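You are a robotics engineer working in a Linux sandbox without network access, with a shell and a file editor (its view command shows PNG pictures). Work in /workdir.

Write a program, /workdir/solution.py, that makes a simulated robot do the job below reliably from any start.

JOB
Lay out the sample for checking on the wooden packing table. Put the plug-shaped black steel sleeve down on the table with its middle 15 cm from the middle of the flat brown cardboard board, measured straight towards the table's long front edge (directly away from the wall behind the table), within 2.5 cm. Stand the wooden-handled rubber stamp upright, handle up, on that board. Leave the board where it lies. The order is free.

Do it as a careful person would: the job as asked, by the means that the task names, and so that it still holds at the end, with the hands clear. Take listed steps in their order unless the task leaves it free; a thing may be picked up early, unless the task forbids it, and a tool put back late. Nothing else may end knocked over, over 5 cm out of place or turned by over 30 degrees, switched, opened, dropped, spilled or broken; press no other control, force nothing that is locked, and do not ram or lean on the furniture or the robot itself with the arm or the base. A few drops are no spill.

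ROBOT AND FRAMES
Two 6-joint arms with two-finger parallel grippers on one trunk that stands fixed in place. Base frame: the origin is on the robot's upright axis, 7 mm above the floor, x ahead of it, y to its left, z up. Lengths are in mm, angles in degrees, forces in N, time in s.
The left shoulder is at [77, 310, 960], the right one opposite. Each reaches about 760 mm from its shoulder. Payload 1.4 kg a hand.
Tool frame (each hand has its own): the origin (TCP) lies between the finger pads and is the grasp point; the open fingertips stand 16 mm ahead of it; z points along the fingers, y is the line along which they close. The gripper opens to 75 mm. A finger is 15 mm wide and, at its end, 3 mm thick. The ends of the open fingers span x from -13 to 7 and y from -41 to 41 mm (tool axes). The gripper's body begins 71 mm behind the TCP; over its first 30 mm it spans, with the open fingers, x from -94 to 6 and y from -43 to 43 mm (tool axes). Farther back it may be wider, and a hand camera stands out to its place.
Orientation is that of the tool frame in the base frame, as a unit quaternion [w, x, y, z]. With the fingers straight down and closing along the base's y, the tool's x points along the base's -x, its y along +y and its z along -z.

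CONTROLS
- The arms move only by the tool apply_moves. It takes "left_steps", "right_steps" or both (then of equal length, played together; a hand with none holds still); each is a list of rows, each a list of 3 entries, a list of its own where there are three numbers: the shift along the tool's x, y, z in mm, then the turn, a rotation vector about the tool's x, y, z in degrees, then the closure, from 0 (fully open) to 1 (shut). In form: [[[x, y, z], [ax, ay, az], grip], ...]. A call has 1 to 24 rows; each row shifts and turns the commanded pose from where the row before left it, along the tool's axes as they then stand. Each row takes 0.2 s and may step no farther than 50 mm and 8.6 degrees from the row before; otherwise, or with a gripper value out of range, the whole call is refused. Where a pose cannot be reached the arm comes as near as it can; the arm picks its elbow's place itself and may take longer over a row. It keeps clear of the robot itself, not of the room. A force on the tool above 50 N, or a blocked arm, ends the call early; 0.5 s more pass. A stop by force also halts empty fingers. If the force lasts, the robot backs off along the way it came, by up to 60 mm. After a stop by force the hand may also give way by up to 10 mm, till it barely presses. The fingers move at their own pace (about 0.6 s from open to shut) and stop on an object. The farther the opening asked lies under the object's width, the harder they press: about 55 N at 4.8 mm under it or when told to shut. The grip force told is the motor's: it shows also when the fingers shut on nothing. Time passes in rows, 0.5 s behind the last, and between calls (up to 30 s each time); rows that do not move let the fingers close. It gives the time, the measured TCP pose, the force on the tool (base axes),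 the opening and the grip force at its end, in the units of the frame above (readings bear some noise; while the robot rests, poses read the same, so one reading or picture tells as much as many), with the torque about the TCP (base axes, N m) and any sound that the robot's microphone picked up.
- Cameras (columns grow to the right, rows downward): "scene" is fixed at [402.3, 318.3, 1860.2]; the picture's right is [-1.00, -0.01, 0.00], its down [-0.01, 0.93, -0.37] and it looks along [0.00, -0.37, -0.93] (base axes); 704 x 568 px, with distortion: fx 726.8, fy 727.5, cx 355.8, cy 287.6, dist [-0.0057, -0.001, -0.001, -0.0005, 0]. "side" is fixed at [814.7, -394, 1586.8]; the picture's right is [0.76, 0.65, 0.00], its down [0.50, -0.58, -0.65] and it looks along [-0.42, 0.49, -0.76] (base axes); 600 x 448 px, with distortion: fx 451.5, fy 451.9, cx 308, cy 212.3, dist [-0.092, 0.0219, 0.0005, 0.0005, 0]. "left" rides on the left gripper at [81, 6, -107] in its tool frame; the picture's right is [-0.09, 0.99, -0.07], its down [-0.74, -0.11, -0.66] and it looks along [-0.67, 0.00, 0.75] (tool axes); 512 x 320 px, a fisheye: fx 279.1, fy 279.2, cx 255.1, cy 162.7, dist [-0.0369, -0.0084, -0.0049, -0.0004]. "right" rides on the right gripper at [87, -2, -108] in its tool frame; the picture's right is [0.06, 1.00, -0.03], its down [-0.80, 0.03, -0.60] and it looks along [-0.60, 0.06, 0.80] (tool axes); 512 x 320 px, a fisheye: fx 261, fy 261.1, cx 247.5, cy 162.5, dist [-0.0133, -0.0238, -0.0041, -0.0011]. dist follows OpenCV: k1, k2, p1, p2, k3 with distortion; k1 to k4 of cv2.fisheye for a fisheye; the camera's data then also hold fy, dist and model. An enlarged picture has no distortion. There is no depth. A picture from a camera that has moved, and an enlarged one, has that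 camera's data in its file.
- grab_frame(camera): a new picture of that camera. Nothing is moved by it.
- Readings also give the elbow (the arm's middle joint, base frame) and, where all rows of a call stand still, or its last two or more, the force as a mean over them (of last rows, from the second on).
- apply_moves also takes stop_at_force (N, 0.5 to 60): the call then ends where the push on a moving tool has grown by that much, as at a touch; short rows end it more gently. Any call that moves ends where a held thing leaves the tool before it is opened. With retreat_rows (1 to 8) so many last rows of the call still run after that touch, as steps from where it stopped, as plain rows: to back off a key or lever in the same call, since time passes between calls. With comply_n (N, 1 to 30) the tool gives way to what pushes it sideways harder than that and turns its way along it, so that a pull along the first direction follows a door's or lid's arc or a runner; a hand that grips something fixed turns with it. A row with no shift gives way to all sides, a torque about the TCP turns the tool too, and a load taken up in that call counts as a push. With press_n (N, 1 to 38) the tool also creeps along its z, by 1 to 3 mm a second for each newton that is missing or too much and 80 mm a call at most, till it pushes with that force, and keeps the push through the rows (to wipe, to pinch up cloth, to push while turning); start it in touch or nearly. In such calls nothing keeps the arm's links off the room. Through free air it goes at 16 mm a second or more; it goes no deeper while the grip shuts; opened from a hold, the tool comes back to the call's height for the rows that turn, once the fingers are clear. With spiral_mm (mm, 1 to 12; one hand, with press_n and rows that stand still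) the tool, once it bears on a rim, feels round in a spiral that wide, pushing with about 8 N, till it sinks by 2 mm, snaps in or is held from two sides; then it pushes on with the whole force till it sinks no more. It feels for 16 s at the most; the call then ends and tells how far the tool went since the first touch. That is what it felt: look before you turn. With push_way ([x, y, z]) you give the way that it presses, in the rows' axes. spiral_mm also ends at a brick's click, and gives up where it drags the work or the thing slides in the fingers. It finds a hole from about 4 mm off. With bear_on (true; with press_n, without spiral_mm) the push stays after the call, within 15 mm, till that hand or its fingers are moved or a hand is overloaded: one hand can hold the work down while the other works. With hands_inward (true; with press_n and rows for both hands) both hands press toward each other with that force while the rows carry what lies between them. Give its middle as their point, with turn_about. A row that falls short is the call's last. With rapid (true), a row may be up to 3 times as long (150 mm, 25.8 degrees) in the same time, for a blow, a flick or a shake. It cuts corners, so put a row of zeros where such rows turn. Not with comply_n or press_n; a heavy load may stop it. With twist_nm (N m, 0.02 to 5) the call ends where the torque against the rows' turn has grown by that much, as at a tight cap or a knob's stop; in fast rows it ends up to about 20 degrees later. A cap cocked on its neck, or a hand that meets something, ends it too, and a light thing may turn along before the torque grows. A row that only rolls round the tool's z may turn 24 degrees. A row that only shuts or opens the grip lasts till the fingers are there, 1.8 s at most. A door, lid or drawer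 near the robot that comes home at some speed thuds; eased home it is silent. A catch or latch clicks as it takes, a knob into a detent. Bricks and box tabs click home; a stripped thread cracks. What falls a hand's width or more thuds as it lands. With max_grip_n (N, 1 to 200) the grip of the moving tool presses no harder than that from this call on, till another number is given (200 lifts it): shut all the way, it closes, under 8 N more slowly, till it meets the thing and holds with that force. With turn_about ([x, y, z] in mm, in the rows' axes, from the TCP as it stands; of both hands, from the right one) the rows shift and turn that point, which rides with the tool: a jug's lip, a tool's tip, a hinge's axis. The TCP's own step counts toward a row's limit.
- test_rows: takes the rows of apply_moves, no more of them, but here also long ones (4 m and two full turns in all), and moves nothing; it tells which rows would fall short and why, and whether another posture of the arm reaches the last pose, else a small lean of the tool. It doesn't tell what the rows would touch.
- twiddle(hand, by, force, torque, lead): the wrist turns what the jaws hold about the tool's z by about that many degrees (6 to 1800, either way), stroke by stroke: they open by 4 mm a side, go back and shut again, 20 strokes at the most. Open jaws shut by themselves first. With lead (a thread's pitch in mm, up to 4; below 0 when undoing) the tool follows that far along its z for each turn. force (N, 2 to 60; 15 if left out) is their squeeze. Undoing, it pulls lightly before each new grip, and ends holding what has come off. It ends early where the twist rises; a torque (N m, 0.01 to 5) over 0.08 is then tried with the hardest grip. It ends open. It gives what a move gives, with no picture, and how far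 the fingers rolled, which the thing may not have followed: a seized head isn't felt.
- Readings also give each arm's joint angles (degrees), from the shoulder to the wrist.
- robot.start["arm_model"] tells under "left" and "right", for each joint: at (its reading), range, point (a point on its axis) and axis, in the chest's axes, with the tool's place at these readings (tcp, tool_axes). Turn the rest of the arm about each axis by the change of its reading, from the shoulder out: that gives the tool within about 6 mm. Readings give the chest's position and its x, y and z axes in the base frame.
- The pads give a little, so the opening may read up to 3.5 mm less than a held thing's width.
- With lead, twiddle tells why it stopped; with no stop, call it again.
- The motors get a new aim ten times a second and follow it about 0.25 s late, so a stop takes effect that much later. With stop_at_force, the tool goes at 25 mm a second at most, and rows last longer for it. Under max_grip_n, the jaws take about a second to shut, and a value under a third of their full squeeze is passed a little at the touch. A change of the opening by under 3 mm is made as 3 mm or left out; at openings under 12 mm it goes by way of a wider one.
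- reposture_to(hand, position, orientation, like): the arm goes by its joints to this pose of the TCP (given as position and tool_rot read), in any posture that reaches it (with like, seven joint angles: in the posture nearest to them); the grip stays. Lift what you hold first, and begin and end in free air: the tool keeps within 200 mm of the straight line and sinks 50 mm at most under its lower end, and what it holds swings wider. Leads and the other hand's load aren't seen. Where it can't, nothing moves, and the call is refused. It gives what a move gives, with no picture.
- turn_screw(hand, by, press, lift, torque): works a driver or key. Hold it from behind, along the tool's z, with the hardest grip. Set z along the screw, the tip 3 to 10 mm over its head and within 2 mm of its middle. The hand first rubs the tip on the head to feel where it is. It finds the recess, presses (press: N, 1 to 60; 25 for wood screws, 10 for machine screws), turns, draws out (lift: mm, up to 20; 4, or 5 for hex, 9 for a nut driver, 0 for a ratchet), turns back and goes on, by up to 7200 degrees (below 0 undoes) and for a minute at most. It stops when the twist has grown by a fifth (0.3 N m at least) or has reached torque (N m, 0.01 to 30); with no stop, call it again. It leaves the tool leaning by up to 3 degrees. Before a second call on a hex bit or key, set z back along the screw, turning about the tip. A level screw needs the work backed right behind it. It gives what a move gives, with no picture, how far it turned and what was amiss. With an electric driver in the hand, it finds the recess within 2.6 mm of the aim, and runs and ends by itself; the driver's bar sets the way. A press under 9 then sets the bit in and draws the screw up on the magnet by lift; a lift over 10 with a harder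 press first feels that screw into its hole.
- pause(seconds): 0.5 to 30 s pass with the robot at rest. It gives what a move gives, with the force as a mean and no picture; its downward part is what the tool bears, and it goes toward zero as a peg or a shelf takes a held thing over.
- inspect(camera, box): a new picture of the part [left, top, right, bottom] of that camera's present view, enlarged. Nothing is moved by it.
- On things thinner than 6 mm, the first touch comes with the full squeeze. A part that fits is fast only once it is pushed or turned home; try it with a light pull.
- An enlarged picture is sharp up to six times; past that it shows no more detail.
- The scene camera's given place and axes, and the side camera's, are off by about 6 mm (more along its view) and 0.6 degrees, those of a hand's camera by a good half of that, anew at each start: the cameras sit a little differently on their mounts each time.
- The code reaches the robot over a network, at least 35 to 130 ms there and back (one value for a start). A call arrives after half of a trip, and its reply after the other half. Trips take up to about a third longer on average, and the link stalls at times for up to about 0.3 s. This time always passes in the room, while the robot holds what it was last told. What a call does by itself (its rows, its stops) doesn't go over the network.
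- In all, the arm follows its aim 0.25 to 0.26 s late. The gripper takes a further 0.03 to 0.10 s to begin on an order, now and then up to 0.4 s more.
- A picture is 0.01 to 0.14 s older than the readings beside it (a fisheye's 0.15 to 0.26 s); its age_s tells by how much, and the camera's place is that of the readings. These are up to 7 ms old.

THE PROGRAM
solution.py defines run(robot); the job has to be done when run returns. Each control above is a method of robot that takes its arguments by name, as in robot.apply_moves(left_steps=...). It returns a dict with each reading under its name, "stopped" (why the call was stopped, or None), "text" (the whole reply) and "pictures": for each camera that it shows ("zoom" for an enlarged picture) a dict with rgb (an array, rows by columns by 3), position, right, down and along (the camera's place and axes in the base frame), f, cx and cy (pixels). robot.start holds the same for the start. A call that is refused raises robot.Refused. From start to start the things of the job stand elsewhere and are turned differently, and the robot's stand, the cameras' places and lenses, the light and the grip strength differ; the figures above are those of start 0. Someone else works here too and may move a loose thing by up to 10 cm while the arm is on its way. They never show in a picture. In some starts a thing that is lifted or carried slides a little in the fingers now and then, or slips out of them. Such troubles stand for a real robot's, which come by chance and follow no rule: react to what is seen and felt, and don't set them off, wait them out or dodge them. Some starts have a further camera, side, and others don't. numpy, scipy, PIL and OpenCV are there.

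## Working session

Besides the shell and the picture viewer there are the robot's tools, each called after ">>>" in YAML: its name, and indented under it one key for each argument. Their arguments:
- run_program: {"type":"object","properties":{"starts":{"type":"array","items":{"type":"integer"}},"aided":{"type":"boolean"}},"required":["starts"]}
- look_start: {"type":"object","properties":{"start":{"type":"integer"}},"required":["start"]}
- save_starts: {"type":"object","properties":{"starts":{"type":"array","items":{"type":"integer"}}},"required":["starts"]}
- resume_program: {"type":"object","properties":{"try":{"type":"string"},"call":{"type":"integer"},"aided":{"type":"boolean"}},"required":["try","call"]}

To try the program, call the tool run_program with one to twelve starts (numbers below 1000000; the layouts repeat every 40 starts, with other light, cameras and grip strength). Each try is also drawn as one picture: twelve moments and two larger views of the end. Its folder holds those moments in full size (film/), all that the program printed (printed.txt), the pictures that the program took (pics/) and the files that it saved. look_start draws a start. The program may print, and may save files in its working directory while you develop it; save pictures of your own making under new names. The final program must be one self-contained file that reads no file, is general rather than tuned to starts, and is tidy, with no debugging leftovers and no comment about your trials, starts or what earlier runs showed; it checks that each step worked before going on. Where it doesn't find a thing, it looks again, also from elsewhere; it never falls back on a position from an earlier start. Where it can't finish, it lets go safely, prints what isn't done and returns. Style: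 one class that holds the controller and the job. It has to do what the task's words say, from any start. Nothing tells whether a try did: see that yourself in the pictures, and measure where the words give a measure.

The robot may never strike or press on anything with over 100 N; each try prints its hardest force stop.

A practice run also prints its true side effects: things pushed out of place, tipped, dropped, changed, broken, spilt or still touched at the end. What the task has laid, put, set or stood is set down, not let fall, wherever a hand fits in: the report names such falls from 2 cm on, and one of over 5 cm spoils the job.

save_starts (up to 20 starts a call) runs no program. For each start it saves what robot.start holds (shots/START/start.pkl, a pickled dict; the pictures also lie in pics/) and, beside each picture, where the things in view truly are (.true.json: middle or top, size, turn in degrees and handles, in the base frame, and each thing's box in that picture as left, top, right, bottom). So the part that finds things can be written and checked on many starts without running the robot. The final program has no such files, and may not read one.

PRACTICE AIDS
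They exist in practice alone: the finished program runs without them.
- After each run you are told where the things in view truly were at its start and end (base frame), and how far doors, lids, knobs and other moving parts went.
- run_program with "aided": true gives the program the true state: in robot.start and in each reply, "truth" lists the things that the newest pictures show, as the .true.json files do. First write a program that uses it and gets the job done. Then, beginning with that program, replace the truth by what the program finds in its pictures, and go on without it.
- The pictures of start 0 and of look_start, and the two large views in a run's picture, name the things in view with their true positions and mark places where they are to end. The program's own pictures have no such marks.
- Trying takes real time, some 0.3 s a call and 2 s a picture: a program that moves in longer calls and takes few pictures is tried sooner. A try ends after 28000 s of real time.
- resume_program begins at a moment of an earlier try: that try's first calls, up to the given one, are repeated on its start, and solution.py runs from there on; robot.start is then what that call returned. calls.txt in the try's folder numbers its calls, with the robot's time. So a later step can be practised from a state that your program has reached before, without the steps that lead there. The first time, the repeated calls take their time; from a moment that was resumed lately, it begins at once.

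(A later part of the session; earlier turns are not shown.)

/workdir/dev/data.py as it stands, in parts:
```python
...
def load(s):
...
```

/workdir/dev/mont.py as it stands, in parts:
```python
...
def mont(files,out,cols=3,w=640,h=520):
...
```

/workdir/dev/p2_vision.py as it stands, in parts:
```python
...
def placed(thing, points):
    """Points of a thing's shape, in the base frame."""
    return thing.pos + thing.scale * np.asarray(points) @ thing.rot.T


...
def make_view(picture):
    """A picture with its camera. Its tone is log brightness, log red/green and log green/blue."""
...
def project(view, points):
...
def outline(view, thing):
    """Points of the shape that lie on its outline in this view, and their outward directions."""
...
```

```bash
cd /workdir/dev; cat p3_arm.py; cat p5_debug.py; cat build.sh
```

```text
# ---------------------------------------------------------------- the arms

FULL_GAP = 75.0
FINGERTIPS = np.array([[5.2, -39.5, 16.0], [5.2, 39.5, 16.0]])


def attitude(azimuth, pitch):
    """The tool's axes with the fingers leaning by pitch towards azimuth and closing level."""
    return turn(UP * azimuth) @ turn([0, -pitch, 0]) @ np.diag([-1.0, 1.0, -1.0])


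def read_pose(reply, name):
    w, x, y, z = reply[name + "_tool_rot"]
    return np.array(reply[name + "_position"], float), Rotation.from_quat([x, y, z, w]).as_matrix()


def make_arm(start, name):
    """An arm's joints in the base frame, what it was last told and what is learnt about it."""
    model = start["arm_model"][name]
    chest, origin = np.array(start["chest axes"]), np.array(start["chest position"])
    joints = [i for i, axis in enumerate(model["axis"]) if np.any(axis)]
    return SimpleNamespace(
        name=name, joints=joints, zero=np.radians(model["at"])[joints],
        limits=np.radians(model["range"])[joints].T,
        points=(model["point"] @ chest + origin)[joints], axes=unit(model["axis"] @ chest)[joints],
        tcp=model["tcp"] @ chest + origin,
        tool=Rotation.from_matrix((model["tool_axes"] @ chest).T).as_matrix(),
        aim=read_pose(start, name), gap=FULL_GAP, holding=None, parked=False,
        lens_shift=None, offset=np.zeros(3))


def forward(arm, angles):
    """The tool's pose at these joint angles, and each joint's place and axis."""
    rot, shift, points, axes = np.eye(3), np.zeros(3), [], []
    for point, axis, angle in zip(arm.points, arm.axes, angles - arm.zero):
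        points.append(rot @ point + shift)
        axes.append(rot @ axis)
        rot = rot @ turn(axis * angle)
        shift = points[-1] - rot @ point
    return (rot @ arm.tcp + shift, rot @ arm.tool), np.array(points), np.array(axes)


def bearing(arm, point):
    return heading(point - arm.points[0])


def inverse(arm, pose):
    """Joint angles that reach the pose a little inside their limits, or None."""
    low, high = arm.limits + np.radians([[2, 2, 22, 2, 8, 3], [-2, -2, -2, -1, -8, -3]])
    if norm(pose[0] - arm.points[1]) > 780:
        return None
    angles = np.r_[bearing(arm, pose[0]) * arm.axes[0, 2], np.radians([10, 100, 40, 90, 0])]
    for _ in range(25):
        (pos, rot), points, axes = forward(arm, angles)
        error = np.r_[pose[0] - pos, 200 * cv2.Rodrigues(pose[1] @ rot.T)[0].ravel()]
        if norm(error) < 0.3:
            return angles
        jacobian = np.vstack([np.cross(axes, pos - points).T, 200 * axes.T])
        step = np.linalg.solve(jacobian.T @ jacobian + 30 * np.eye(6), jacobian.T @ error)
        angles = np.clip(angles + step * min(1, 0.5 / np.abs(step).max()), low, high)
    return None


def shifted(pose, shift):
    return pose[0] + shift, pose[1]


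def backed(pose, distance):
    """The pose drawn back along the fingers."""
    return shifted(pose, -distance * pose[1][:, 2])


def straight(start, end, step):
    """Poses at most step apart on the straight way from start to end."""
    twist = turn_vector(end[1] @ start[1].T)
    count = int(max(norm(end[0] - start[0]) / step, np.degrees(norm(twist)) / min(7, step / 3))) + 1
    return [(start[0] + share * (end[0] - start[0]), turn(share * twist) @ start[1])
            for share in np.arange(1, count + 1) / count]


def hand_parts(gap):
    """The fingers, the gripper's body, the wrist and the camera, as convex parts in tool axes."""
    finger = np.array([[7, 0, 16], [-6, 0, 16], [7, 4, 16], [16, 0, -62], [-55, 0, -45],
                       [-8, 36, -38], [-18, 44, -55], [-50, 44, -55]]) + [0, gap / 2, 0]
    return [finger, finger * [1, -1, 1], block(108, 96, -101, -58) + [-40, 0, 0],
            lathe((34, -200), (34, -101)) + [-44, 0, 0], block(30, 30, -132, -102) + [92, 0, 0]]


@lru_cache
def hand_points(gap):
    """Points spread over the hand, for judging its distance from things."""
    corners = [np.unique(part, axis=0)[::1 + len(part) // 30] for part in hand_parts(gap)]
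    between = [(part[:, None] + part[None]).reshape(-1, 3) / 2 for part in corners[:3]]
    return np.unique(np.vstack(corners + between), axis=0)


def distance_from(thing, points):
    """The least distance of the points from the boxes round the thing's parts."""
    local = (points - thing.pos) @ thing.rot / thing.scale
    gaps = [np.maximum(part.min(axis=0) - local, local - part.max(axis=0))
            for part in SHAPES[thing.shape].parts]
    return min(np.min(norm(np.maximum(gap, 0)) + np.minimum(gap.max(axis=1), 0)) for gap in gaps)


def find_lens_shift(view, pose):
    """How far a hand camera truly sits from its given place, judged by the open fingertips."""
    tips = pose[0] + FINGERTIPS @ pose[1].T
    red = np.exp(view.tone @ [1, 2 / 3, 1 / 3])
    found = []
    for u, v in np.round(project(view, tips)).astype(int):
        patch = red[v - 28:v + 32, u - 30:u + 30]
        dark, bright = np.percentile(patch, [3, 65])
        labels, count = ndimage.label(patch < (dark + bright) / 2)
        if bright < 1.6 * dark or not count:
            return None
        rows, columns = np.nonzero(labels == 1 + np.argmax(np.bincount(labels.ravel())[1:]))
        if rows.min() == 0 or rows.max() < 59 or np.ptp(columns[rows <= rows.min() + 8]) > 16:
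            return None
        found.append([u - 30 + columns[rows <= rows.min() + 1].mean(), v - 28.5 + rows.min()])
    fit = least_squares(lambda d: (project(view, tips - pose[1] @ d) - found).ravel(), np.zeros(3))
    return fit.x if norm(fit.x) < 14 and np.abs(fit.fun).max() < 2 else None




# ---- practice-only logging
import pickle, traceback, time
np.set_printoptions(precision=1, suppress=True, linewidth=200)
NAMES = {'board': 'cardboard offcut', 'stamp': 'rubber stamp', 'sleeve': 'steel sleeve'}
class Spy:
    def __init__(s, r):
        s.r = r; s.start = r.start; s.Refused = r.Refused; s.T = {}; s.up(r.start); s.last = None
    def up(s, o):
        for t in o.get('truth') or []: s.T[t['name']] = t
    def __getattr__(s, n):
        def f(**k):
            o = getattr(s.r, n)(**k); s.up(o); s.last = o
            if n == 'apply_moves':
                for l in o['text'].split('\n'):
                    if not l.startswith(('left_', 'right_', 't:', 'chest', 'truth')) and 'allow a turn' not in l: print('   !!', l[:250])
            return o
        return f
class Debug(SampleLayout):
    log = []
    def tr(s, k):
        t = s.robot.T.get(NAMES[k]); return t
    def follow(s, arm, poses, gap=None, **o):
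        try: super().follow(arm, poses, gap, **o)
        finally:
            who = [f.name for f in traceback.extract_stack() if f.name not in ('follow', 'move', 'run', 'transfer')][-2:]
            print('  mv %5.1f' % s.reading['t'], arm.name[0], '/'.join(who)[-22:], len(poses), 'aim', arm.aim[0], 'lag', s.pose(arm)[0] - arm.aim[0], 'F', s.reading[arm.name + '_force'], 'gap', s.reading[arm.name + '_finger_gap'])
    def look(s, camera, box=None):
        v = super().look(camera, box); p = s.robot.last['pictures']
        s.log.append(dict(pic=list(p.values())[0], pos=v.pos.copy(), hidden=np.packbits(v.hidden), camera=camera, box=box, truth=dict(s.robot.T), reading={k: x for k, x in s.reading.items() if k not in ('pictures', 'truth', 'arm_model')}, table_z=s.table_z))
        return v
    def examine(s, view, guess, edge):
        t = super().examine(view, guess, edge); s.log[-1].update(op='examine', guess=guess, edge=changed(edge), res=t)
        print(' examine #%d' % (len(s.log) - 1), view.camera, guess.shape, guess.pos, '%.2f' % guess.match, '->', t and (t.shape, t.pos, 'm%.2f s%.3f' % (t.match, t.scale)))
        return t
    def survey(s, *a, **k):
        super().survey(*a, **k)
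        T = s.robot.T.get('packing table top')
        print('SURVEY z %.0f' % s.table_z, 'out %.1f' % np.degrees(heading(s.edge.out)), T and (T['top'][2], T['yaw'] - 90))
        for k, t in s.things.items():
            q = s.tr(k); print('  ', t.shape, t.pos, 'yaw %.0f s %.3f m %.2f' % (np.degrees(heading(t.rot[:, 0])), t.scale, t.match), q and (q['centre'], q['yaw'], q['size'], q['tilt']))
    def sight(s, arm, expected, *a, **k):
        t = None
        try: t = super().sight(arm, expected, *a, **k); return t
        finally:
            s.log[-1].update(op='sight', guess=expected, edge=changed(s.edge), res=t, args=a); q = s.tr(expected.kind); pos, rot = s.pose(arm)
            print(' sight #%d' % (len(s.log) - 1), expected.shape, 'exp', expected.pos, '->', *((t.pos, 'm%.2f' % t.match, 'rot', np.degrees(turn_vector(t.rot @ expected.rot.T)), 'tool', (grip_point(t) - pos) @ rot) if t else ['FAIL']), 'true', q and (q['centre'][:2], q['foot_top_z'][0], q['tilt']), 'lens', arm.lens_shift)
    def plan(s, thing, *a, **k):
        t0 = time.time(); p = super().plan(thing, *a, **k)
        print('PLAN', thing.shape, p and (p.arm.name, np.degrees([p.pitch, p.azimuth, p.final, getattr(p, 'skew', 0)]), 'short %.0f nudge %.0f cost %.0f' % (p.short, norm(p.nudge), p.cost)), '%.1fs' % (time.time() - t0)); return p
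    def rescale(s, f): super().rescale(f); print(' rescale %.3f z %.1f' % (f, s.table_z))
JOB = Debug
def run(robot):
    d = JOB(Spy(robot))
    try: d.run()
    finally:
        pickle.dump(d.log, open('log.pkl', 'wb')); print(' ' * 2600 + '.')
#!/bin/bash
# build.sh final | debug [extra.py]
cd /workdir/dev
if [ "$1" = final ]; then cat p1_head.py p2_vision.py p3_arm.py p4_job.py > ../solution.py; else cat p1_head.py p2_vision.py p3_arm.py p4_job.py p5_debug.py $2 > ../solution.py; fi
python3 -m py_compile ../solution.py && rm -rf ../__pycache__
```

```bash
cd /workdir/dev; cat p4_job.py
```

```text
# ---------------------------------------------------------------- the job

SLEEVE_DISTANCE = 150.0
CARRY_HEIGHT = 24.0
STAND_OFF = 55.0
ATTEMPTS = 12


class SampleLayout:
    """The controller and the job. A step that fails raises RuntimeError and is tried afresh."""

    def __init__(self, robot):
        self.robot = robot
        self.reading = robot.start
        self.arms = [make_arm(robot.start, name) for name in ("left", "right")]
        self.cameras = [name for name in ("scene", "side") if name in robot.start["pictures"]]
        self.things = {}
        self.edge = None
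        self.overview = None
        self.table_z = TABLE_HEIGHT
        self.scales = None

    def run(self):
        undone = ["stamp", "sleeve"]
        for attempt in range(ATTEMPTS + 1):
            try:
                self.park()
                self.survey()
                undone = self.undone()
                if not undone or attempt == ATTEMPTS:
                    break
                self.transfer(undone[0])
            except (RuntimeError, self.robot.Refused) as trouble:
                print(f"Trouble: {trouble}")
                self.let_go()
        print("Not done: " + ", ".join(undone) if undone else "Done.")

    # ------------------------------------------------------------ moving

    def pose(self, arm):
        return read_pose(self.reading, arm.name)

    def angles(self, arm):
        return np.radians(self.reading[arm.name + "_joint angles"])[arm.joints]

    def follow(self, arm, poses, gap=None, **options):
        """Takes the tool through the poses, one a row, while the opening goes to gap."""
        gaps = np.linspace(arm.gap, arm.gap if gap is None else gap, len(poses) + 1)[1:]
        for first in range(0, len(poses), 24):
            rows = []
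            for pose, arm.gap in list(zip(poses, gaps))[first:first + 24]:
                pos, rot = arm.aim
                rows.append([((pose[0] - pos) @ rot).tolist(),
                             np.degrees(turn_vector(rot.T @ pose[1])).tolist(),
                             float(np.clip(1 - arm.gap / FULL_GAP, 0, 1))])
                arm.aim = pose
            self.reading = self.robot.apply_moves(**{arm.name + "_steps": rows}, **options)
            if self.reading["stopped"] or "out of reach" in self.reading["text"]:
                arm.aim = self.pose(arm)
                raise RuntimeError(self.reading["stopped"] or f"the {arm.name} arm fell short")

    def move(self, arm, pose, step=20, **options):
        self.follow(arm, straight(arm.aim, pose, step), **options)

    def swing(self, arm, pose, gap=None):
        """A long move through free air, by the joints."""
        start, end = self.angles(arm), inverse(arm, pose)
        if end is None:
            raise RuntimeError(f"the {arm.name} arm can't reach")
        count = int(np.degrees(norm(end - start)) / 4.5) + 1
        shares = np.arange(1, count) / count
        self.follow(arm, [forward(arm, start + s * (end - start))[0] for s in shares] + [pose], gap)

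    def settle(self, arm, pose, tolerance=1.5):
        """Moves to the pose and takes up what the soft joints leave short of it."""
        lead = np.zeros(3)
        if norm(pose[0] - self.pose(arm)[0]) < 12:
            lead = np.clip(arm.aim[0] - self.pose(arm)[0], -10, 10)
        for _ in range(4):
            if inverse(arm, shifted(pose, lead)) is None:
                break
            self.move(arm, shifted(pose, lead), 12)
            miss = pose[0] - self.pose(arm)[0]
            if norm(miss) < tolerance:
                break
            lead = np.clip(lead + 0.9 * miss, -12, 12)

    def reachable(self, arm, pose_at, pitches):
        """The first pose that the arm reaches among those for the pitches (degrees)."""
        poses = (pose_at(np.radians(pitch)) for pitch in pitches)
        return next((pose for pose in poses if inverse(arm, pose) is not None), None)

    def park(self):
        """Lifts the hands and draws them back, clear of the table and of the cameras' view."""
        for arm in self.arms:
            if arm.parked:
                continue
            pos, rot = arm.aim
            side = np.cross(unit((pos - arm.points[0]) * [1, 1, 0]), UP)
            height = self.table_z + (130 if self.scales else 180)
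            way, tilt = [], 0
            for z in np.arange(pos[2] + 15, height, 15):
                for tilt in range(tilt, tilt + 8, 2):
                    pose = np.r_[pos[:2], z], turn(side * np.radians(tilt)) @ rot
                    if inverse(arm, pose) is not None:
                        break
                else:
                    pos = pos + 12 * np.cross(side, UP)
                    pose = np.r_[pos[:2], z], pose[1]
                way.append(pose)
            self.follow(arm, way)
            rest = np.r_[arm.points[0, :2] + [175, 0], 1085], attitude(0, np.radians(30))
            self.swing(arm, rest, FULL_GAP)
            arm.parked = True

    # ------------------------------------------------------------ looking

    def look(self, camera, box=None):
        """A new picture, with the robot's own arms marked as hiding what lies behind them."""
        carrier = next((arm for arm in self.arms if arm.name == camera), None)
        if box is None:
            view = make_view(self.robot.grab_frame(camera=camera)["pictures"][camera])
        else:
            view = make_view(self.robot.inspect(camera=camera, box=box)["pictures"]["zoom"])
        if carrier and carrier.lens_shift is not None:
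            view.pos += self.pose(carrier)[1] @ carrier.lens_shift
        parts = []
        for arm in [carrier] if carrier else self.arms:
            pos, rot = self.pose(arm)
            hand = [pos + part @ rot.T for part in hand_parts(self.reading[arm.name + "_finger_gap"])]
            joints = forward(arm, self.angles(arm))[1]
            link = lathe((30, -42), (52, 0), (30, 42))
            links = [np.vstack([a + link, b + link]) for a, b in zip(joints, joints[1:])]
            parts += hand[:3] if carrier else hand + links
        view.hidden = ndimage.binary_dilation(silhouette(view, parts, 0, view.size), iterations=4)
        view.camera = camera
        return view

    def examine(self, view, guess, edge):
        """Measures a thing in an enlarged picture of where it seems to be."""
        half = (170 if guess.kind == "board" else 130) * pixels_per_mm(view, guess.pos)
        half = min(half, min(view.size) / 2)
        middle = np.clip(project(view, guess.pos)[0], half, view.size - half)
        box = [int(value) for value in np.r_[middle - half, middle + half]]
        return measure(self.look(view.camera, box), guess, edge)

    def search(self, view, edge, kind):
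        """The best of the places where the thing seems to be, or None."""
        fits = []
        for guess in candidates(view, view.wood, edge, kind, self.scales[kind] if self.scales else 1)[:4]:
            thing = self.examine(view, guess, edge)
            if thing and thing.match > 0.6:
                fits.append(thing)
                if thing.match > 0.75:
                    break
        return max(fits, key=lambda thing: thing.match, default=None)

    def survey(self):
        """Finds the table's front edge, the board, the stamp and the sleeve."""
        things = {}
        for camera in self.cameras:
            view = self.look(camera)
            view.wood = wood_mask(view)
            edge = front_edge(view, view.wood, self.table_z)
            if edge is None:
                continue
            if not things:
                self.edge, self.overview = edge, view
            for kind in KINDS:
                thing = things.get(kind) or self.search(view, edge, kind)
                if thing:
                    things[kind] = thing
            if len(things) == len(KINDS):
                break
        else:
            raise RuntimeError("can't see the " + " or the ".join(set(KINDS) - set(things)))
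        self.things = things
        if not self.scales:
            size = TABLE_HEIGHT * np.median([thing.scale for thing in things.values()])
            eye = self.overview.pos[2]
            self.rescale(eye / (size + eye - self.table_z))

    def rescale(self, factor):
        """Puts all that the fixed camera saw farther from it, and so larger, by the factor."""
        eye = self.overview.pos
        self.things = {kind: changed(thing, pos=eye + factor * (thing.pos - eye),
                                     scale=factor * thing.scale)
                       for kind, thing in self.things.items()}
        self.scales = {kind: thing.scale for kind, thing in self.things.items()}
        self.edge.point = eye + factor * (self.edge.point - eye)
        self.table_z = self.edge.point[2]

    def sight(self, arm, expected, reach=25, stretches=(1.0,)):
        """Where the hand's camera sees the thing, in the frame of that arm's readings."""
        view = self.look(arm.name)
        if arm.lens_shift is None and arm.gap == FULL_GAP:
            arm.lens_shift = find_lens_shift(view, self.pose(arm))
            if arm.lens_shift is not None:
                view = self.look(arm.name)
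        like = likeness_near(view, expected, self.edge)
        starts = []
        for stretch in stretches:
            guess = changed(expected, pos=view.pos + stretch * (expected.pos - view.pos))
            contrast, shift = slide(view, like, guess, reach)
            point = grip_point(guess)
            across = np.linalg.svd([point - view.pos])[2][1:]
            rates = project(view, point + across) - project(view, point)
            starts.append(changed(guess, pos=guess.pos + np.linalg.solve(rates.T, shift) @ across,
                                  match=contrast))
        start = max(starts, key=lambda thing: thing.match)
        thing = fit_outline(view, like, start, np.array([12, 12, 12, 0.04, 0.04, 0.06, 0]))
        if thing.match < 0.55:
            raise RuntimeError(f"the {expected.kind} isn't where it was expected")
        return thing

    # ------------------------------------------------------------ planning

    def goal(self, kind):
        board = self.things["board"]
        if kind == "stamp":
            return placed(board, UP * BOARD_SIZE[2])
        return board.pos + SLEEVE_DISTANCE * self.edge.out

    def undone(self):
        stamp, sleeve, board = (self.things[kind] for kind in ("stamp", "sleeve", "board"))
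        off_middle = np.abs((stamp.pos - board.pos) @ board.rot)[:2]
        done = {"stamp": stamp.shape == "stamp" and np.all(off_middle < [38, 15]),
                "sleeve": norm((sleeve.pos - self.goal("sleeve"))[:2]) < 14}
        return [kind for kind in done if not done[kind]]

    def grasp_pose(self, thing, plan):
        """The tool's pose round the stamp's knob, or round a lying thing just clear of the table."""
        if thing.shape == "stamp":
            rot = attitude(plan.azimuth, plan.pitch)
            return grip_point(thing) + 2 * rot[:, 0], rot
        lie = plan.azimuth + wrap(2 * (heading(thing.rot[:, 0]) - plan.azimuth)) / 2
        rise = max(0, 19.5 - thing.scale * SHAPES[thing.shape].grip[2])
        return (grip_point(thing) + turn(UP * lie) @ [-plan.short, 0, rise],
                attitude(lie + plan.skew, plan.pitch))

    def room(self, kind, points, poses):
        """How near the points, fixed to the tool, come to the other loose thing at these poses."""
        other = self.things["sleeve" if kind == "stamp" else "stamp"]
        return distance_from(other, np.vstack([pos + points @ rot.T for pos, rot in poses]))

    def stop_cost(self, plan, kind, pose, heights):
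        """What speaks against taking or leaving a thing at this pose; infinite if out of reach."""
        spare = 10 * unit((pose[0] - plan.arm.points[0]) * [1, 1, 0])
        needed = [shifted(pose, spare + UP * z) for z in heights] + [backed(pose, STAND_OFF)]
        if any(inverse(plan.arm, pose) is None for pose in needed):
            return np.inf
        return max(0, 35 - self.room(kind, hand_points(plan.gap), [pose, backed(pose, STAND_OFF)]))

    def best_take(self, plan, thing):
        """The plan, with the best direction from which to take the thing."""
        here = bearing(plan.arm, thing.pos)
        if thing.shape == "stamp":
            options = [changed(plan, azimuth=here + swerve, cost=plan.cost + 8 * abs(swerve))
                       for swerve in np.radians([0, -25, 25])]
        else:
            swerve = wrap(2 * (heading(thing.rot[:, 0]) - here)) / 2
            options = [changed(plan, azimuth=here + swerve + skew, skew=skew,
                               cost=plan.cost + 70 * abs(skew))
                       for skew in -np.sign(swerve) * np.radians([0, 12, 24])]
        for option in options:
            option.cost += self.stop_cost(option, thing.kind, self.grasp_pose(thing, option), [10])
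        return min(options, key=lambda option: option.cost)

    def best_put(self, plan, thing, goal):
        """The plan, with the best direction in which to leave the thing.

        The stamp may go a little along the board, where that spares the arm a long reach.
        """
        along = self.things["board"].rot[:, 0]
        along = along * np.sign((plan.arm.points[0] - goal) @ along)
        height = (self.grasp_pose(thing, plan)[0] - thing.pos)[2]
        options = []
        for nudge in (0, 24) if thing.kind == "stamp" else (0,):
            for swerve in np.radians([0, -25, 25]):
                final = bearing(plan.arm, goal) + swerve
                pos = goal + nudge * along + turn(UP * final) @ [-plan.short, 0, height]
                cost = self.stop_cost(plan, thing.kind, (pos, attitude(final, plan.pitch)), [25, -25])
                options.append(changed(plan, final=final, nudge=nudge * along,
                                       cost=plan.cost + cost + 8 * abs(swerve) + nudge / 5))
        return min(options, key=lambda option: option.cost)

    def plan(self, thing, goal):
        """The best way to take the thing to the goal with one arm, or None.

        The hand keeps its lean from the grasp to the release, so the thing stays level. A steep
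        lean reaches far, but brings the hand's camera down towards the table.
        """
        upright = thing.shape == "stamp"
        pitches = range(30, 69, 2) if upright else range(16, 51, 2)
        best = SimpleNamespace(cost=np.inf)
        for pitch in pitches:
            for arm in self.arms:
                for short in (0, 20) if thing.shape == "sleeve" else (0,):
                    plan = SimpleNamespace(arm=arm, pitch=np.radians(pitch), short=short,
                                           gap=FULL_GAP if upright else 58.0,
                                           cost=pitch + 2 * max(0, pitch - pitches[-7]) + short)
                    if plan.cost < best.cost:
                        plan = self.best_take(plan, thing)
                    if plan.cost < best.cost:
                        plan = self.best_put(plan, thing, goal)
                    if plan.cost < best.cost:
                        best = plan
        return best if best.cost < np.inf else None

    def route(self, arm, start, end):
        """Poses that carry the held thing over the table, round or over the other loose thing."""
        held = [placed(arm.holding, part) for part in SHAPES[arm.holding.shape].parts]
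        points = np.vstack([hand_points(28), *held, (held[0] + held[0].mean(axis=0)) / 2])
        aside = unit(np.cross(end[0] - start[0], UP))
        direct = [start] + straight(start, end, 14)
        bow = np.sin(np.linspace(0, np.pi, len(direct))).clip(0) ** 0.6
        ways = []
        for bulge in [aside * d for d in (0, 40, -40, 80, -80, 130, -130)] + [UP * 20]:
            corners = [shifted(pose, share * bulge) for pose, share in zip(direct, bow)]
            beyond = [(pos - arm.offset - self.edge.point) @ self.edge.out for pos, _ in corners]
            if ways and (max(beyond) > max(-30, beyond[0], beyond[-1]) + 1
                         or any(inverse(arm, pose) is None for pose in corners)):
                continue
            way = [pose for a, b in zip(corners, corners[1:]) for pose in straight(a, b, 16)]
            ways.append((min(22, self.room(arm.holding.kind, points,
                                           [shifted(pose, -arm.offset) for pose in way])), way))
        return max(ways, key=lambda option: round(option[0] / 3))[1]

    # ------------------------------------------------------------ handling

    def transfer(self, kind):
        plan = self.plan(self.things[kind], self.goal(kind))
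        if plan is None:
            raise RuntimeError(f"no arm can take the {kind} to its place")
        seen = self.approach(plan, kind)
        better = self.plan(self.things[kind], self.goal(kind))
        if better and better.arm is plan.arm:
            plan = better
        self.grasp(plan, seen)
        self.carry(plan, self.goal(kind))
        self.set_down(plan.arm)

    def approach(self, plan, kind):
        """Looks at the thing from a safe height, which also tells how high the table is."""
        arm, thing = plan.arm, self.things[kind]
        expected = changed(thing, pos=thing.pos + arm.offset)

        def lookout(pitch):
            rot = attitude(plan.azimuth, pitch)
            return grip_point(expected) - rot @ [-42, 0, 125], rot

        pose = self.reachable(arm, lookout, range(24, 60, 4))
        if pose is None:
            raise RuntimeError(f"can't get a close view of the {kind}")
        arm.parked = False
        self.swing(arm, pose, FULL_GAP)
        seen = self.sight(arm, expected, 55, (0.86, 0.93, 1.0, 1.08, 1.16))
        pos, rot = self.pose(arm)
        lens, eye = pos + rot @ [85, 0, -108], self.overview.pos
        factor = (eye[2] - lens[2]) / (seen.pos[2] - lens[2] - thing.pos[2] + eye[2])
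        self.rescale(factor)
        return changed(seen, pos=lens + factor * (seen.pos - lens), scale=factor * seen.scale)

    def grasp(self, plan, seen):
        """Closes in on the thing under the hand's camera and grips it."""
        arm = plan.arm
        self.move(arm, backed(self.grasp_pose(seen, plan), STAND_OFF))
        seen = self.sight(arm, seen)
        self.move(arm, backed(self.grasp_pose(seen, plan), 28), gap=plan.gap)
        for _ in range(4):
            seen = self.sight(arm, seen)
            target = self.grasp_pose(seen, plan)
            miss = (target[0] - self.pose(arm)[0]) @ target[1]
            if np.all(np.abs(miss) < [3, 2.5, 3.5]):
                break
            self.settle(arm, target)
        arm.offset = seen.pos - self.things[seen.kind].pos
        width = SHAPES[seen.shape].width * seen.scale
        self.follow(arm, [arm.aim] * 4, width + 2)
        self.follow(arm, [arm.aim] * 2, 0, max_grip_n=45)
        if abs(self.reading[arm.name + "_finger_gap"] - width + 2) > 5:
            raise RuntimeError(f"the grip on the {seen.kind} isn't good")
        pos, rot = self.pose(arm)
        centred = (grip_point(seen) - pos) @ rot * [0, 1, 0]
        arm.holding = changed(seen, pos=(seen.pos - pos) @ rot - centred, rot=rot.T @ seen.rot)

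    def in_hand(self, arm, pose):
        return changed(arm.holding, pos=pose[0] + pose[1] @ arm.holding.pos,
                       rot=pose[1] @ arm.holding.rot)

    def check_hold(self, arm):
        """Sees how the held thing now sits in the fingers."""
        pos, rot = self.pose(arm)
        seen = self.sight(arm, self.in_hand(arm, (pos, rot)))
        arm.holding = changed(seen, pos=(seen.pos - pos) @ rot, rot=rot.T @ seen.rot)

    def carry(self, plan, goal):
        arm = plan.arm
        start = self.pose(arm)[0] + UP * (CARRY_HEIGHT + 4), arm.aim[1]
        inward = unit((arm.points[0] - start[0]) * [1, 1, 0])
        if inverse(arm, shifted(start, -3 * inward)) is None:
            start = shifted(start, 15 * inward)
        self.move(arm, start, 8)
        self.check_hold(arm)
        rot = attitude(plan.final, plan.pitch)

        def above(height):
            return goal + plan.nudge + arm.offset + UP * height - rot @ arm.holding.pos, rot

        self.follow(arm, self.route(arm, start, above(CARRY_HEIGHT)))
        self.check_hold(arm)
        self.settle(arm, above(16), 3)

    def set_down(self, arm):
        """Lowers what the hand holds until the hand stops sinking, lets go and draws back."""
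        heights = [self.pose(arm)[0][2]]
        for _ in range(30):
            self.move(arm, shifted(arm.aim, -4 * UP))
            heights.append(self.pose(arm)[0][2])
            if len(heights) > 3 and heights[-4] - heights[-1] < 3 and heights[-1] - arm.aim[0][2] > 14:
                break
        self.move(arm, shifted(self.pose(arm), -5 * UP))
        width = SHAPES[arm.holding.shape].width * arm.holding.scale
        arm.gap, arm.holding = width - 8, None
        self.follow(arm, [arm.aim] * 4, width + 6)
        self.follow(arm, [arm.aim] * 3, width + 30)
        self.move(arm, shifted(backed(arm.aim, STAND_OFF), 12 * UP), 12)

    def let_go(self):
        for arm in self.arms:
            if arm.holding and self.reading[arm.name + "_finger_gap"] > 8:
                self.set_down(arm)
            elif not arm.parked:
                arm.holding = None
                self.follow(arm, [arm.aim] * 3, max(arm.gap, 56))
                self.move(arm, backed(arm.aim, 40), 12)


def run(robot):
    SampleLayout(robot).run()
```

```bash
cd /workdir; cat runs/005_start0/calls.txt | head -50 | cut -c1-220; ls runs/005_start0/pics | head -40; cat dev/mont.py; cat dev/data.py; cat dev/t4.py
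```

```text
1 1.0 s apply_moves
2 4.1 s apply_moves
3 5.1 s apply_moves
4 8.1 s apply_moves
5 8.1 s grab_frame
6 8.5 s inspect
7 8.7 s inspect
8 9.2 s inspect
9 9.8 s inspect
10 10.0 s inspect
11 10.2 s inspect
12 10.4 s inspect
13 10.6 s grab_frame
14 10.8 s inspect
15 14.1 s apply_moves
16 14.2 s grab_frame
17 14.2 s grab_frame
18 16.8 s apply_moves
19 16.8 s grab_frame
20 18.0 s apply_moves
21 18.1 s grab_frame
22 19.3 s apply_moves
23 20.1 s apply_moves
24 20.8 s apply_moves
25 21.6 s apply_moves
26 21.7 s grab_frame
27 22.5 s apply_moves
28 23.2 s apply_moves
29 24.0 s apply_moves
30 24.0 s grab_frame
31 25.6 s apply_moves
32 26.6 s apply_moves
33 28.1 s apply_moves
34 29.5 s apply_moves
35 30.6 s apply_moves
36 35.4 s apply_moves
37 35.5 s grab_frame
38 35.8 s inspect
39 35.9 s inspect
40 36.3 s inspect
41 36.8 s inspect
42 37.5 s grab_frame
43 37.8 s inspect
44 38.0 s inspect
45 38.1 s inspect
46 38.6 s inspect
47 39.1 s inspect
48 39.8 s grab_frame
49 40.1 s inspect
50 40.3 s inspect
000_left.json
000_left.png
000_right.json
000_right.png
000_scene.json
000_scene.png
000_side.json
000_side.png
006_scene.json
006_scene.png
007_zoom.json
007_zoom.png
008_zoom.json
008_zoom.png
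009_zoom.json
009_zoom.png
010_zoom.json
010_zoom.png
011_zoom.json
011_zoom.png
012_zoom.json
012_zoom.png
013_zoom.json
013_zoom.png
014_side.json
014_side.png
015_zoom.json
015_zoom.png
018_right.json
018_right.png
019_right.json
019_right.png
021_right.json
021_right.png
023_right.json
023_right.png
029_right.json
029_right.png
033_right.json
033_right.png
import sys,cv2,numpy as np
def mont(files,out,cols=3,w=640,h=520):
    ims=[]
    for f in files:
        im=cv2.imread(f) if isinstance(f,str) else f
        c=np.zeros((h,w,3),np.uint8)
        if im is not None:
            s=min(w/im.shape[1],h/im.shape[0]); im=cv2.resize(im,None,fx=s,fy=s,interpolation=cv2.INTER_AREA if s<1 else cv2.INTER_CUBIC)
            c[:im.shape[0],:im.shape[1]]=im[:h,:w]
        if isinstance(f,str): cv2.putText(c,f[-34:],(3,14),0,0.45,(0,255,255),1)
        ims.append(c)
    while len(ims)%cols: ims.append(np.zeros((h,w,3),np.uint8))
    cv2.imwrite(out,np.vstack([np.hstack(ims[i:i+cols]) for i in range(0,len(ims),cols)]))
if __name__=='__main__':
    mont(sys.argv[5:],sys.argv[1],int(sys.argv[2]),int(sys.argv[3]),int(sys.argv[4]))
import pickle,json,glob,os,numpy as np
STARTS=sorted(int(os.path.basename(p)) for p in glob.glob('/workdir/shots/*') if os.path.exists(p+'/start.pkl'))
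def load(s):
    d=pickle.load(open(f'/workdir/shots/{s}/start.pkl','rb')); T={}; cr=[]
    for f in sorted(glob.glob(f'/workdir/shots/{s}/pics/*.true.json')):
        for t in json.load(open(f))['things']:
            T.setdefault(t['name'],t)
            if t['name']=='cardboard crumb' and t['centre'] not in cr: cr.append(t['centre'])
    T['crumbs']=cr
    return d,T
exec(open('p1_head.py').read()+open('p2_vision.py').read())
from data import *; import sys,time
np.set_printoptions(precision=1,suppress=True,linewidth=200)
cam=sys.argv[1]; N={'board':('cardboard offcut',150,0),'stamp':('rubber stamp',78,2),'sleeve':('steel sleeve',80,0)}
for s in ([int(a) for a in sys.argv[2:]] or STARTS):
    d,T=load(s); t0=time.time(); v=make_view(d['pictures'][cam]); w=wood_mask(v); z=T['packing table top']['top'][2]
    e=front_edge(v,w,TABLE_HEIGHT)
    if e is None: print(s,'NO EDGE'); continue
    line=f"{s:3d} e{np.degrees(wrap(heading(e.out)-np.radians(T['packing table top']['yaw']-90))):5.1f} "
    k=(v.pos[2]-z)/(v.pos[2]-TABLE_HEIGHT)
    for kind in KINDS:
        c=candidates(v,w,e,kind,1.0); m=sorted([x for x in (measure(v,g,e) for g in c[:3]) if x],key=lambda t:-t.match); t=T[N[kind][0]]
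        if not m: line+=f'| {kind} NONE {[round(g.match,2) for g in c]}'; continue
        b=m[0]; p=v.pos+(b.pos-v.pos)*k; er=p[:2]-t['centre'][:2]
        line+=f"| {b.shape} {er[0]:3.0f} {er[1]:3.0f} y{np.degrees(wrap(2*(heading(b.rot[:,0])-np.radians(t['yaw'])))/2):3.0f} s{b.scale*k/(t['size'][N[kind][2]]/N[kind][1]):.3f} c{'/'.join('%.2f'%g.match for g in c[:2])} m{'/'.join('%.2f'%g.match for g in m[:2])} "
    print(line,'%.1fs'%(time.time()-t0))
```

View /workdir/runs/005_start0/film.png

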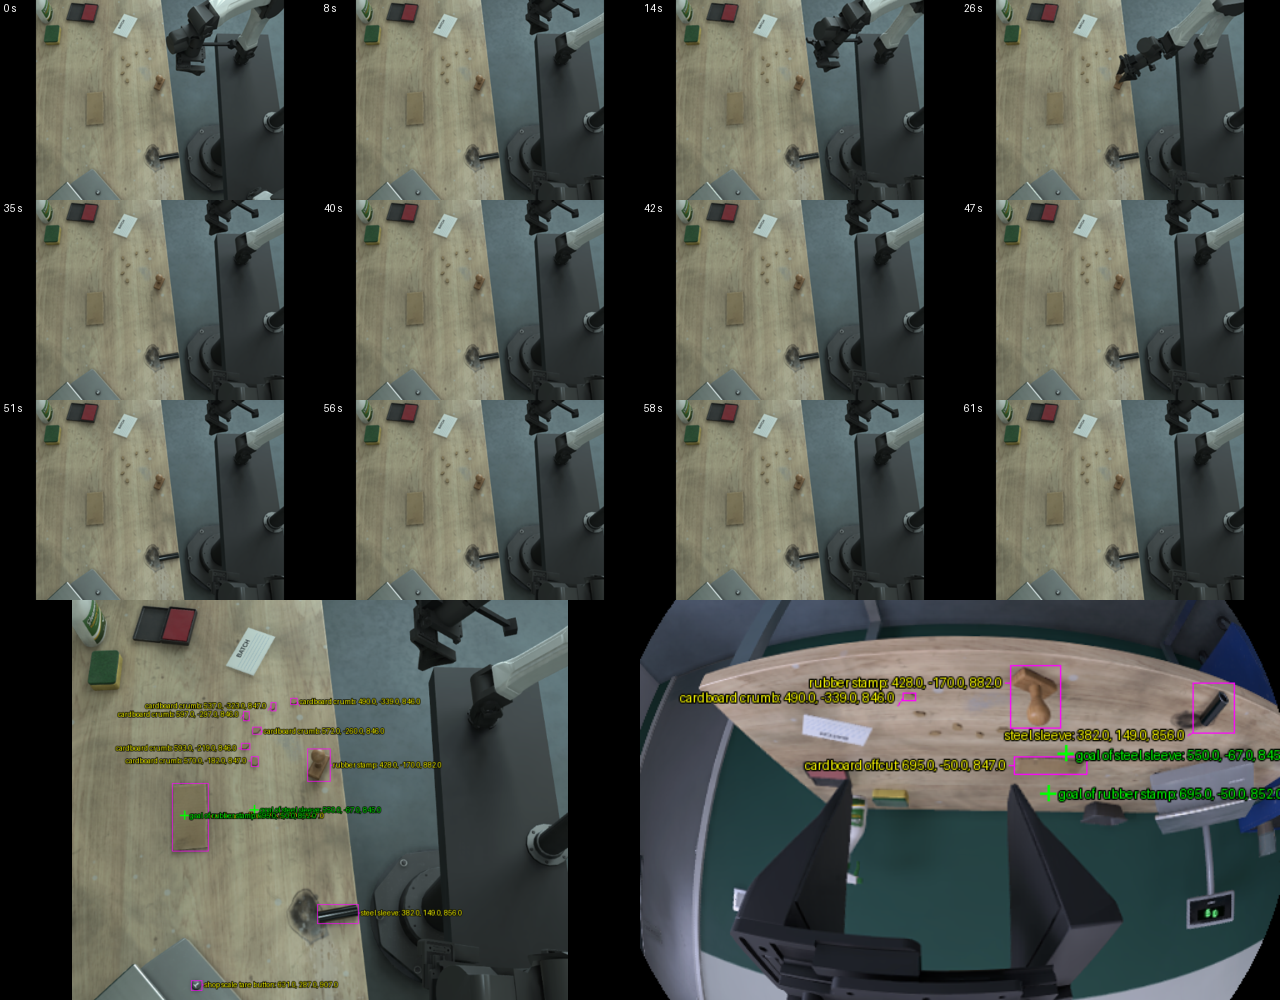

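```bash
cd /workdir/dev; cat > vl.py <<'EOF'
# vl.py RUN idx... : draw logged fits
exec(open('/workdir/dev/p1_head.py').read()+open('/workdir/dev/p2_vision.py').read()+open('/workdir/dev/p3_arm.py').read())
import sys,glob,pickle; from mont import mont
np.set_printoptions(precision=2,suppress=True,linewidth=200)
def loadlog(r): return pickle.load(open(glob.glob('/workdir/runs/%03d_*/log.pkl'%int(r))[0],'rb'))
def viewof(e):
    v=make_view(e['pic']); v.pos=e['pos'].copy(); v.hidden=np.unpackbits(e['hidden'])[:v.hidden.size].reshape(v.hidden.shape).astype(bool); v.camera=e['camera']; return v
def draw(im,v,t,col,k):
    pts,_=outline(v,t)
    for p in project(v,placed(t,pts)): cv2.circle(im,tuple(np.round((p+.5)*k-.5).astype(int).tolist()),1,col,-1)
def pic(e,i=''):
    v=viewof(e); k=2 if v.size[0]<600 and v.fisheye else 1
    im=cv2.resize(np.ascontiguousarray(np.asarray(e['pic']['rgb'])[...,::-1]),None,fx=k,fy=k,interpolation=cv2.INTER_CUBIC)
    cs=cv2.findContours(cv2.resize(v.hidden.astype(np.uint8),None,fx=k,fy=k),cv2.RETR_LIST,cv2.CHAIN_APPROX_NONE)[0]; cv2.drawContours(im,cs,-1,(255,128,0),1)
    if e.get('guess') is not None: draw(im,v,e['guess'],(0,0,255),k)
    if e.get('res') is not None: draw(im,v,e['res'],(0,255,0),k)
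    cv2.putText(im,'#%s %s'%(i,e['camera']),(5,25),0,0.8,(0,255,255),2); return im
if __name__=='__main__':
    L=loadlog(sys.argv[1]); idx=[int(a) for a in sys.argv[2:]]
    ims=[pic(L[i],i) for i in idx]; fish=all(L[i]['camera'] in('left','right') for i in idx)
    mont(ims,'/tmp/o.png',*((2,896,560) if fish else (3,600,520)))
EOF
python3 vl.py 5 0 1 3 4 9 18; cp /tmp/o.png /tmp/o1.png; python3 vl.py 5 11 12 13 14 15
```

```text
(no output)
```

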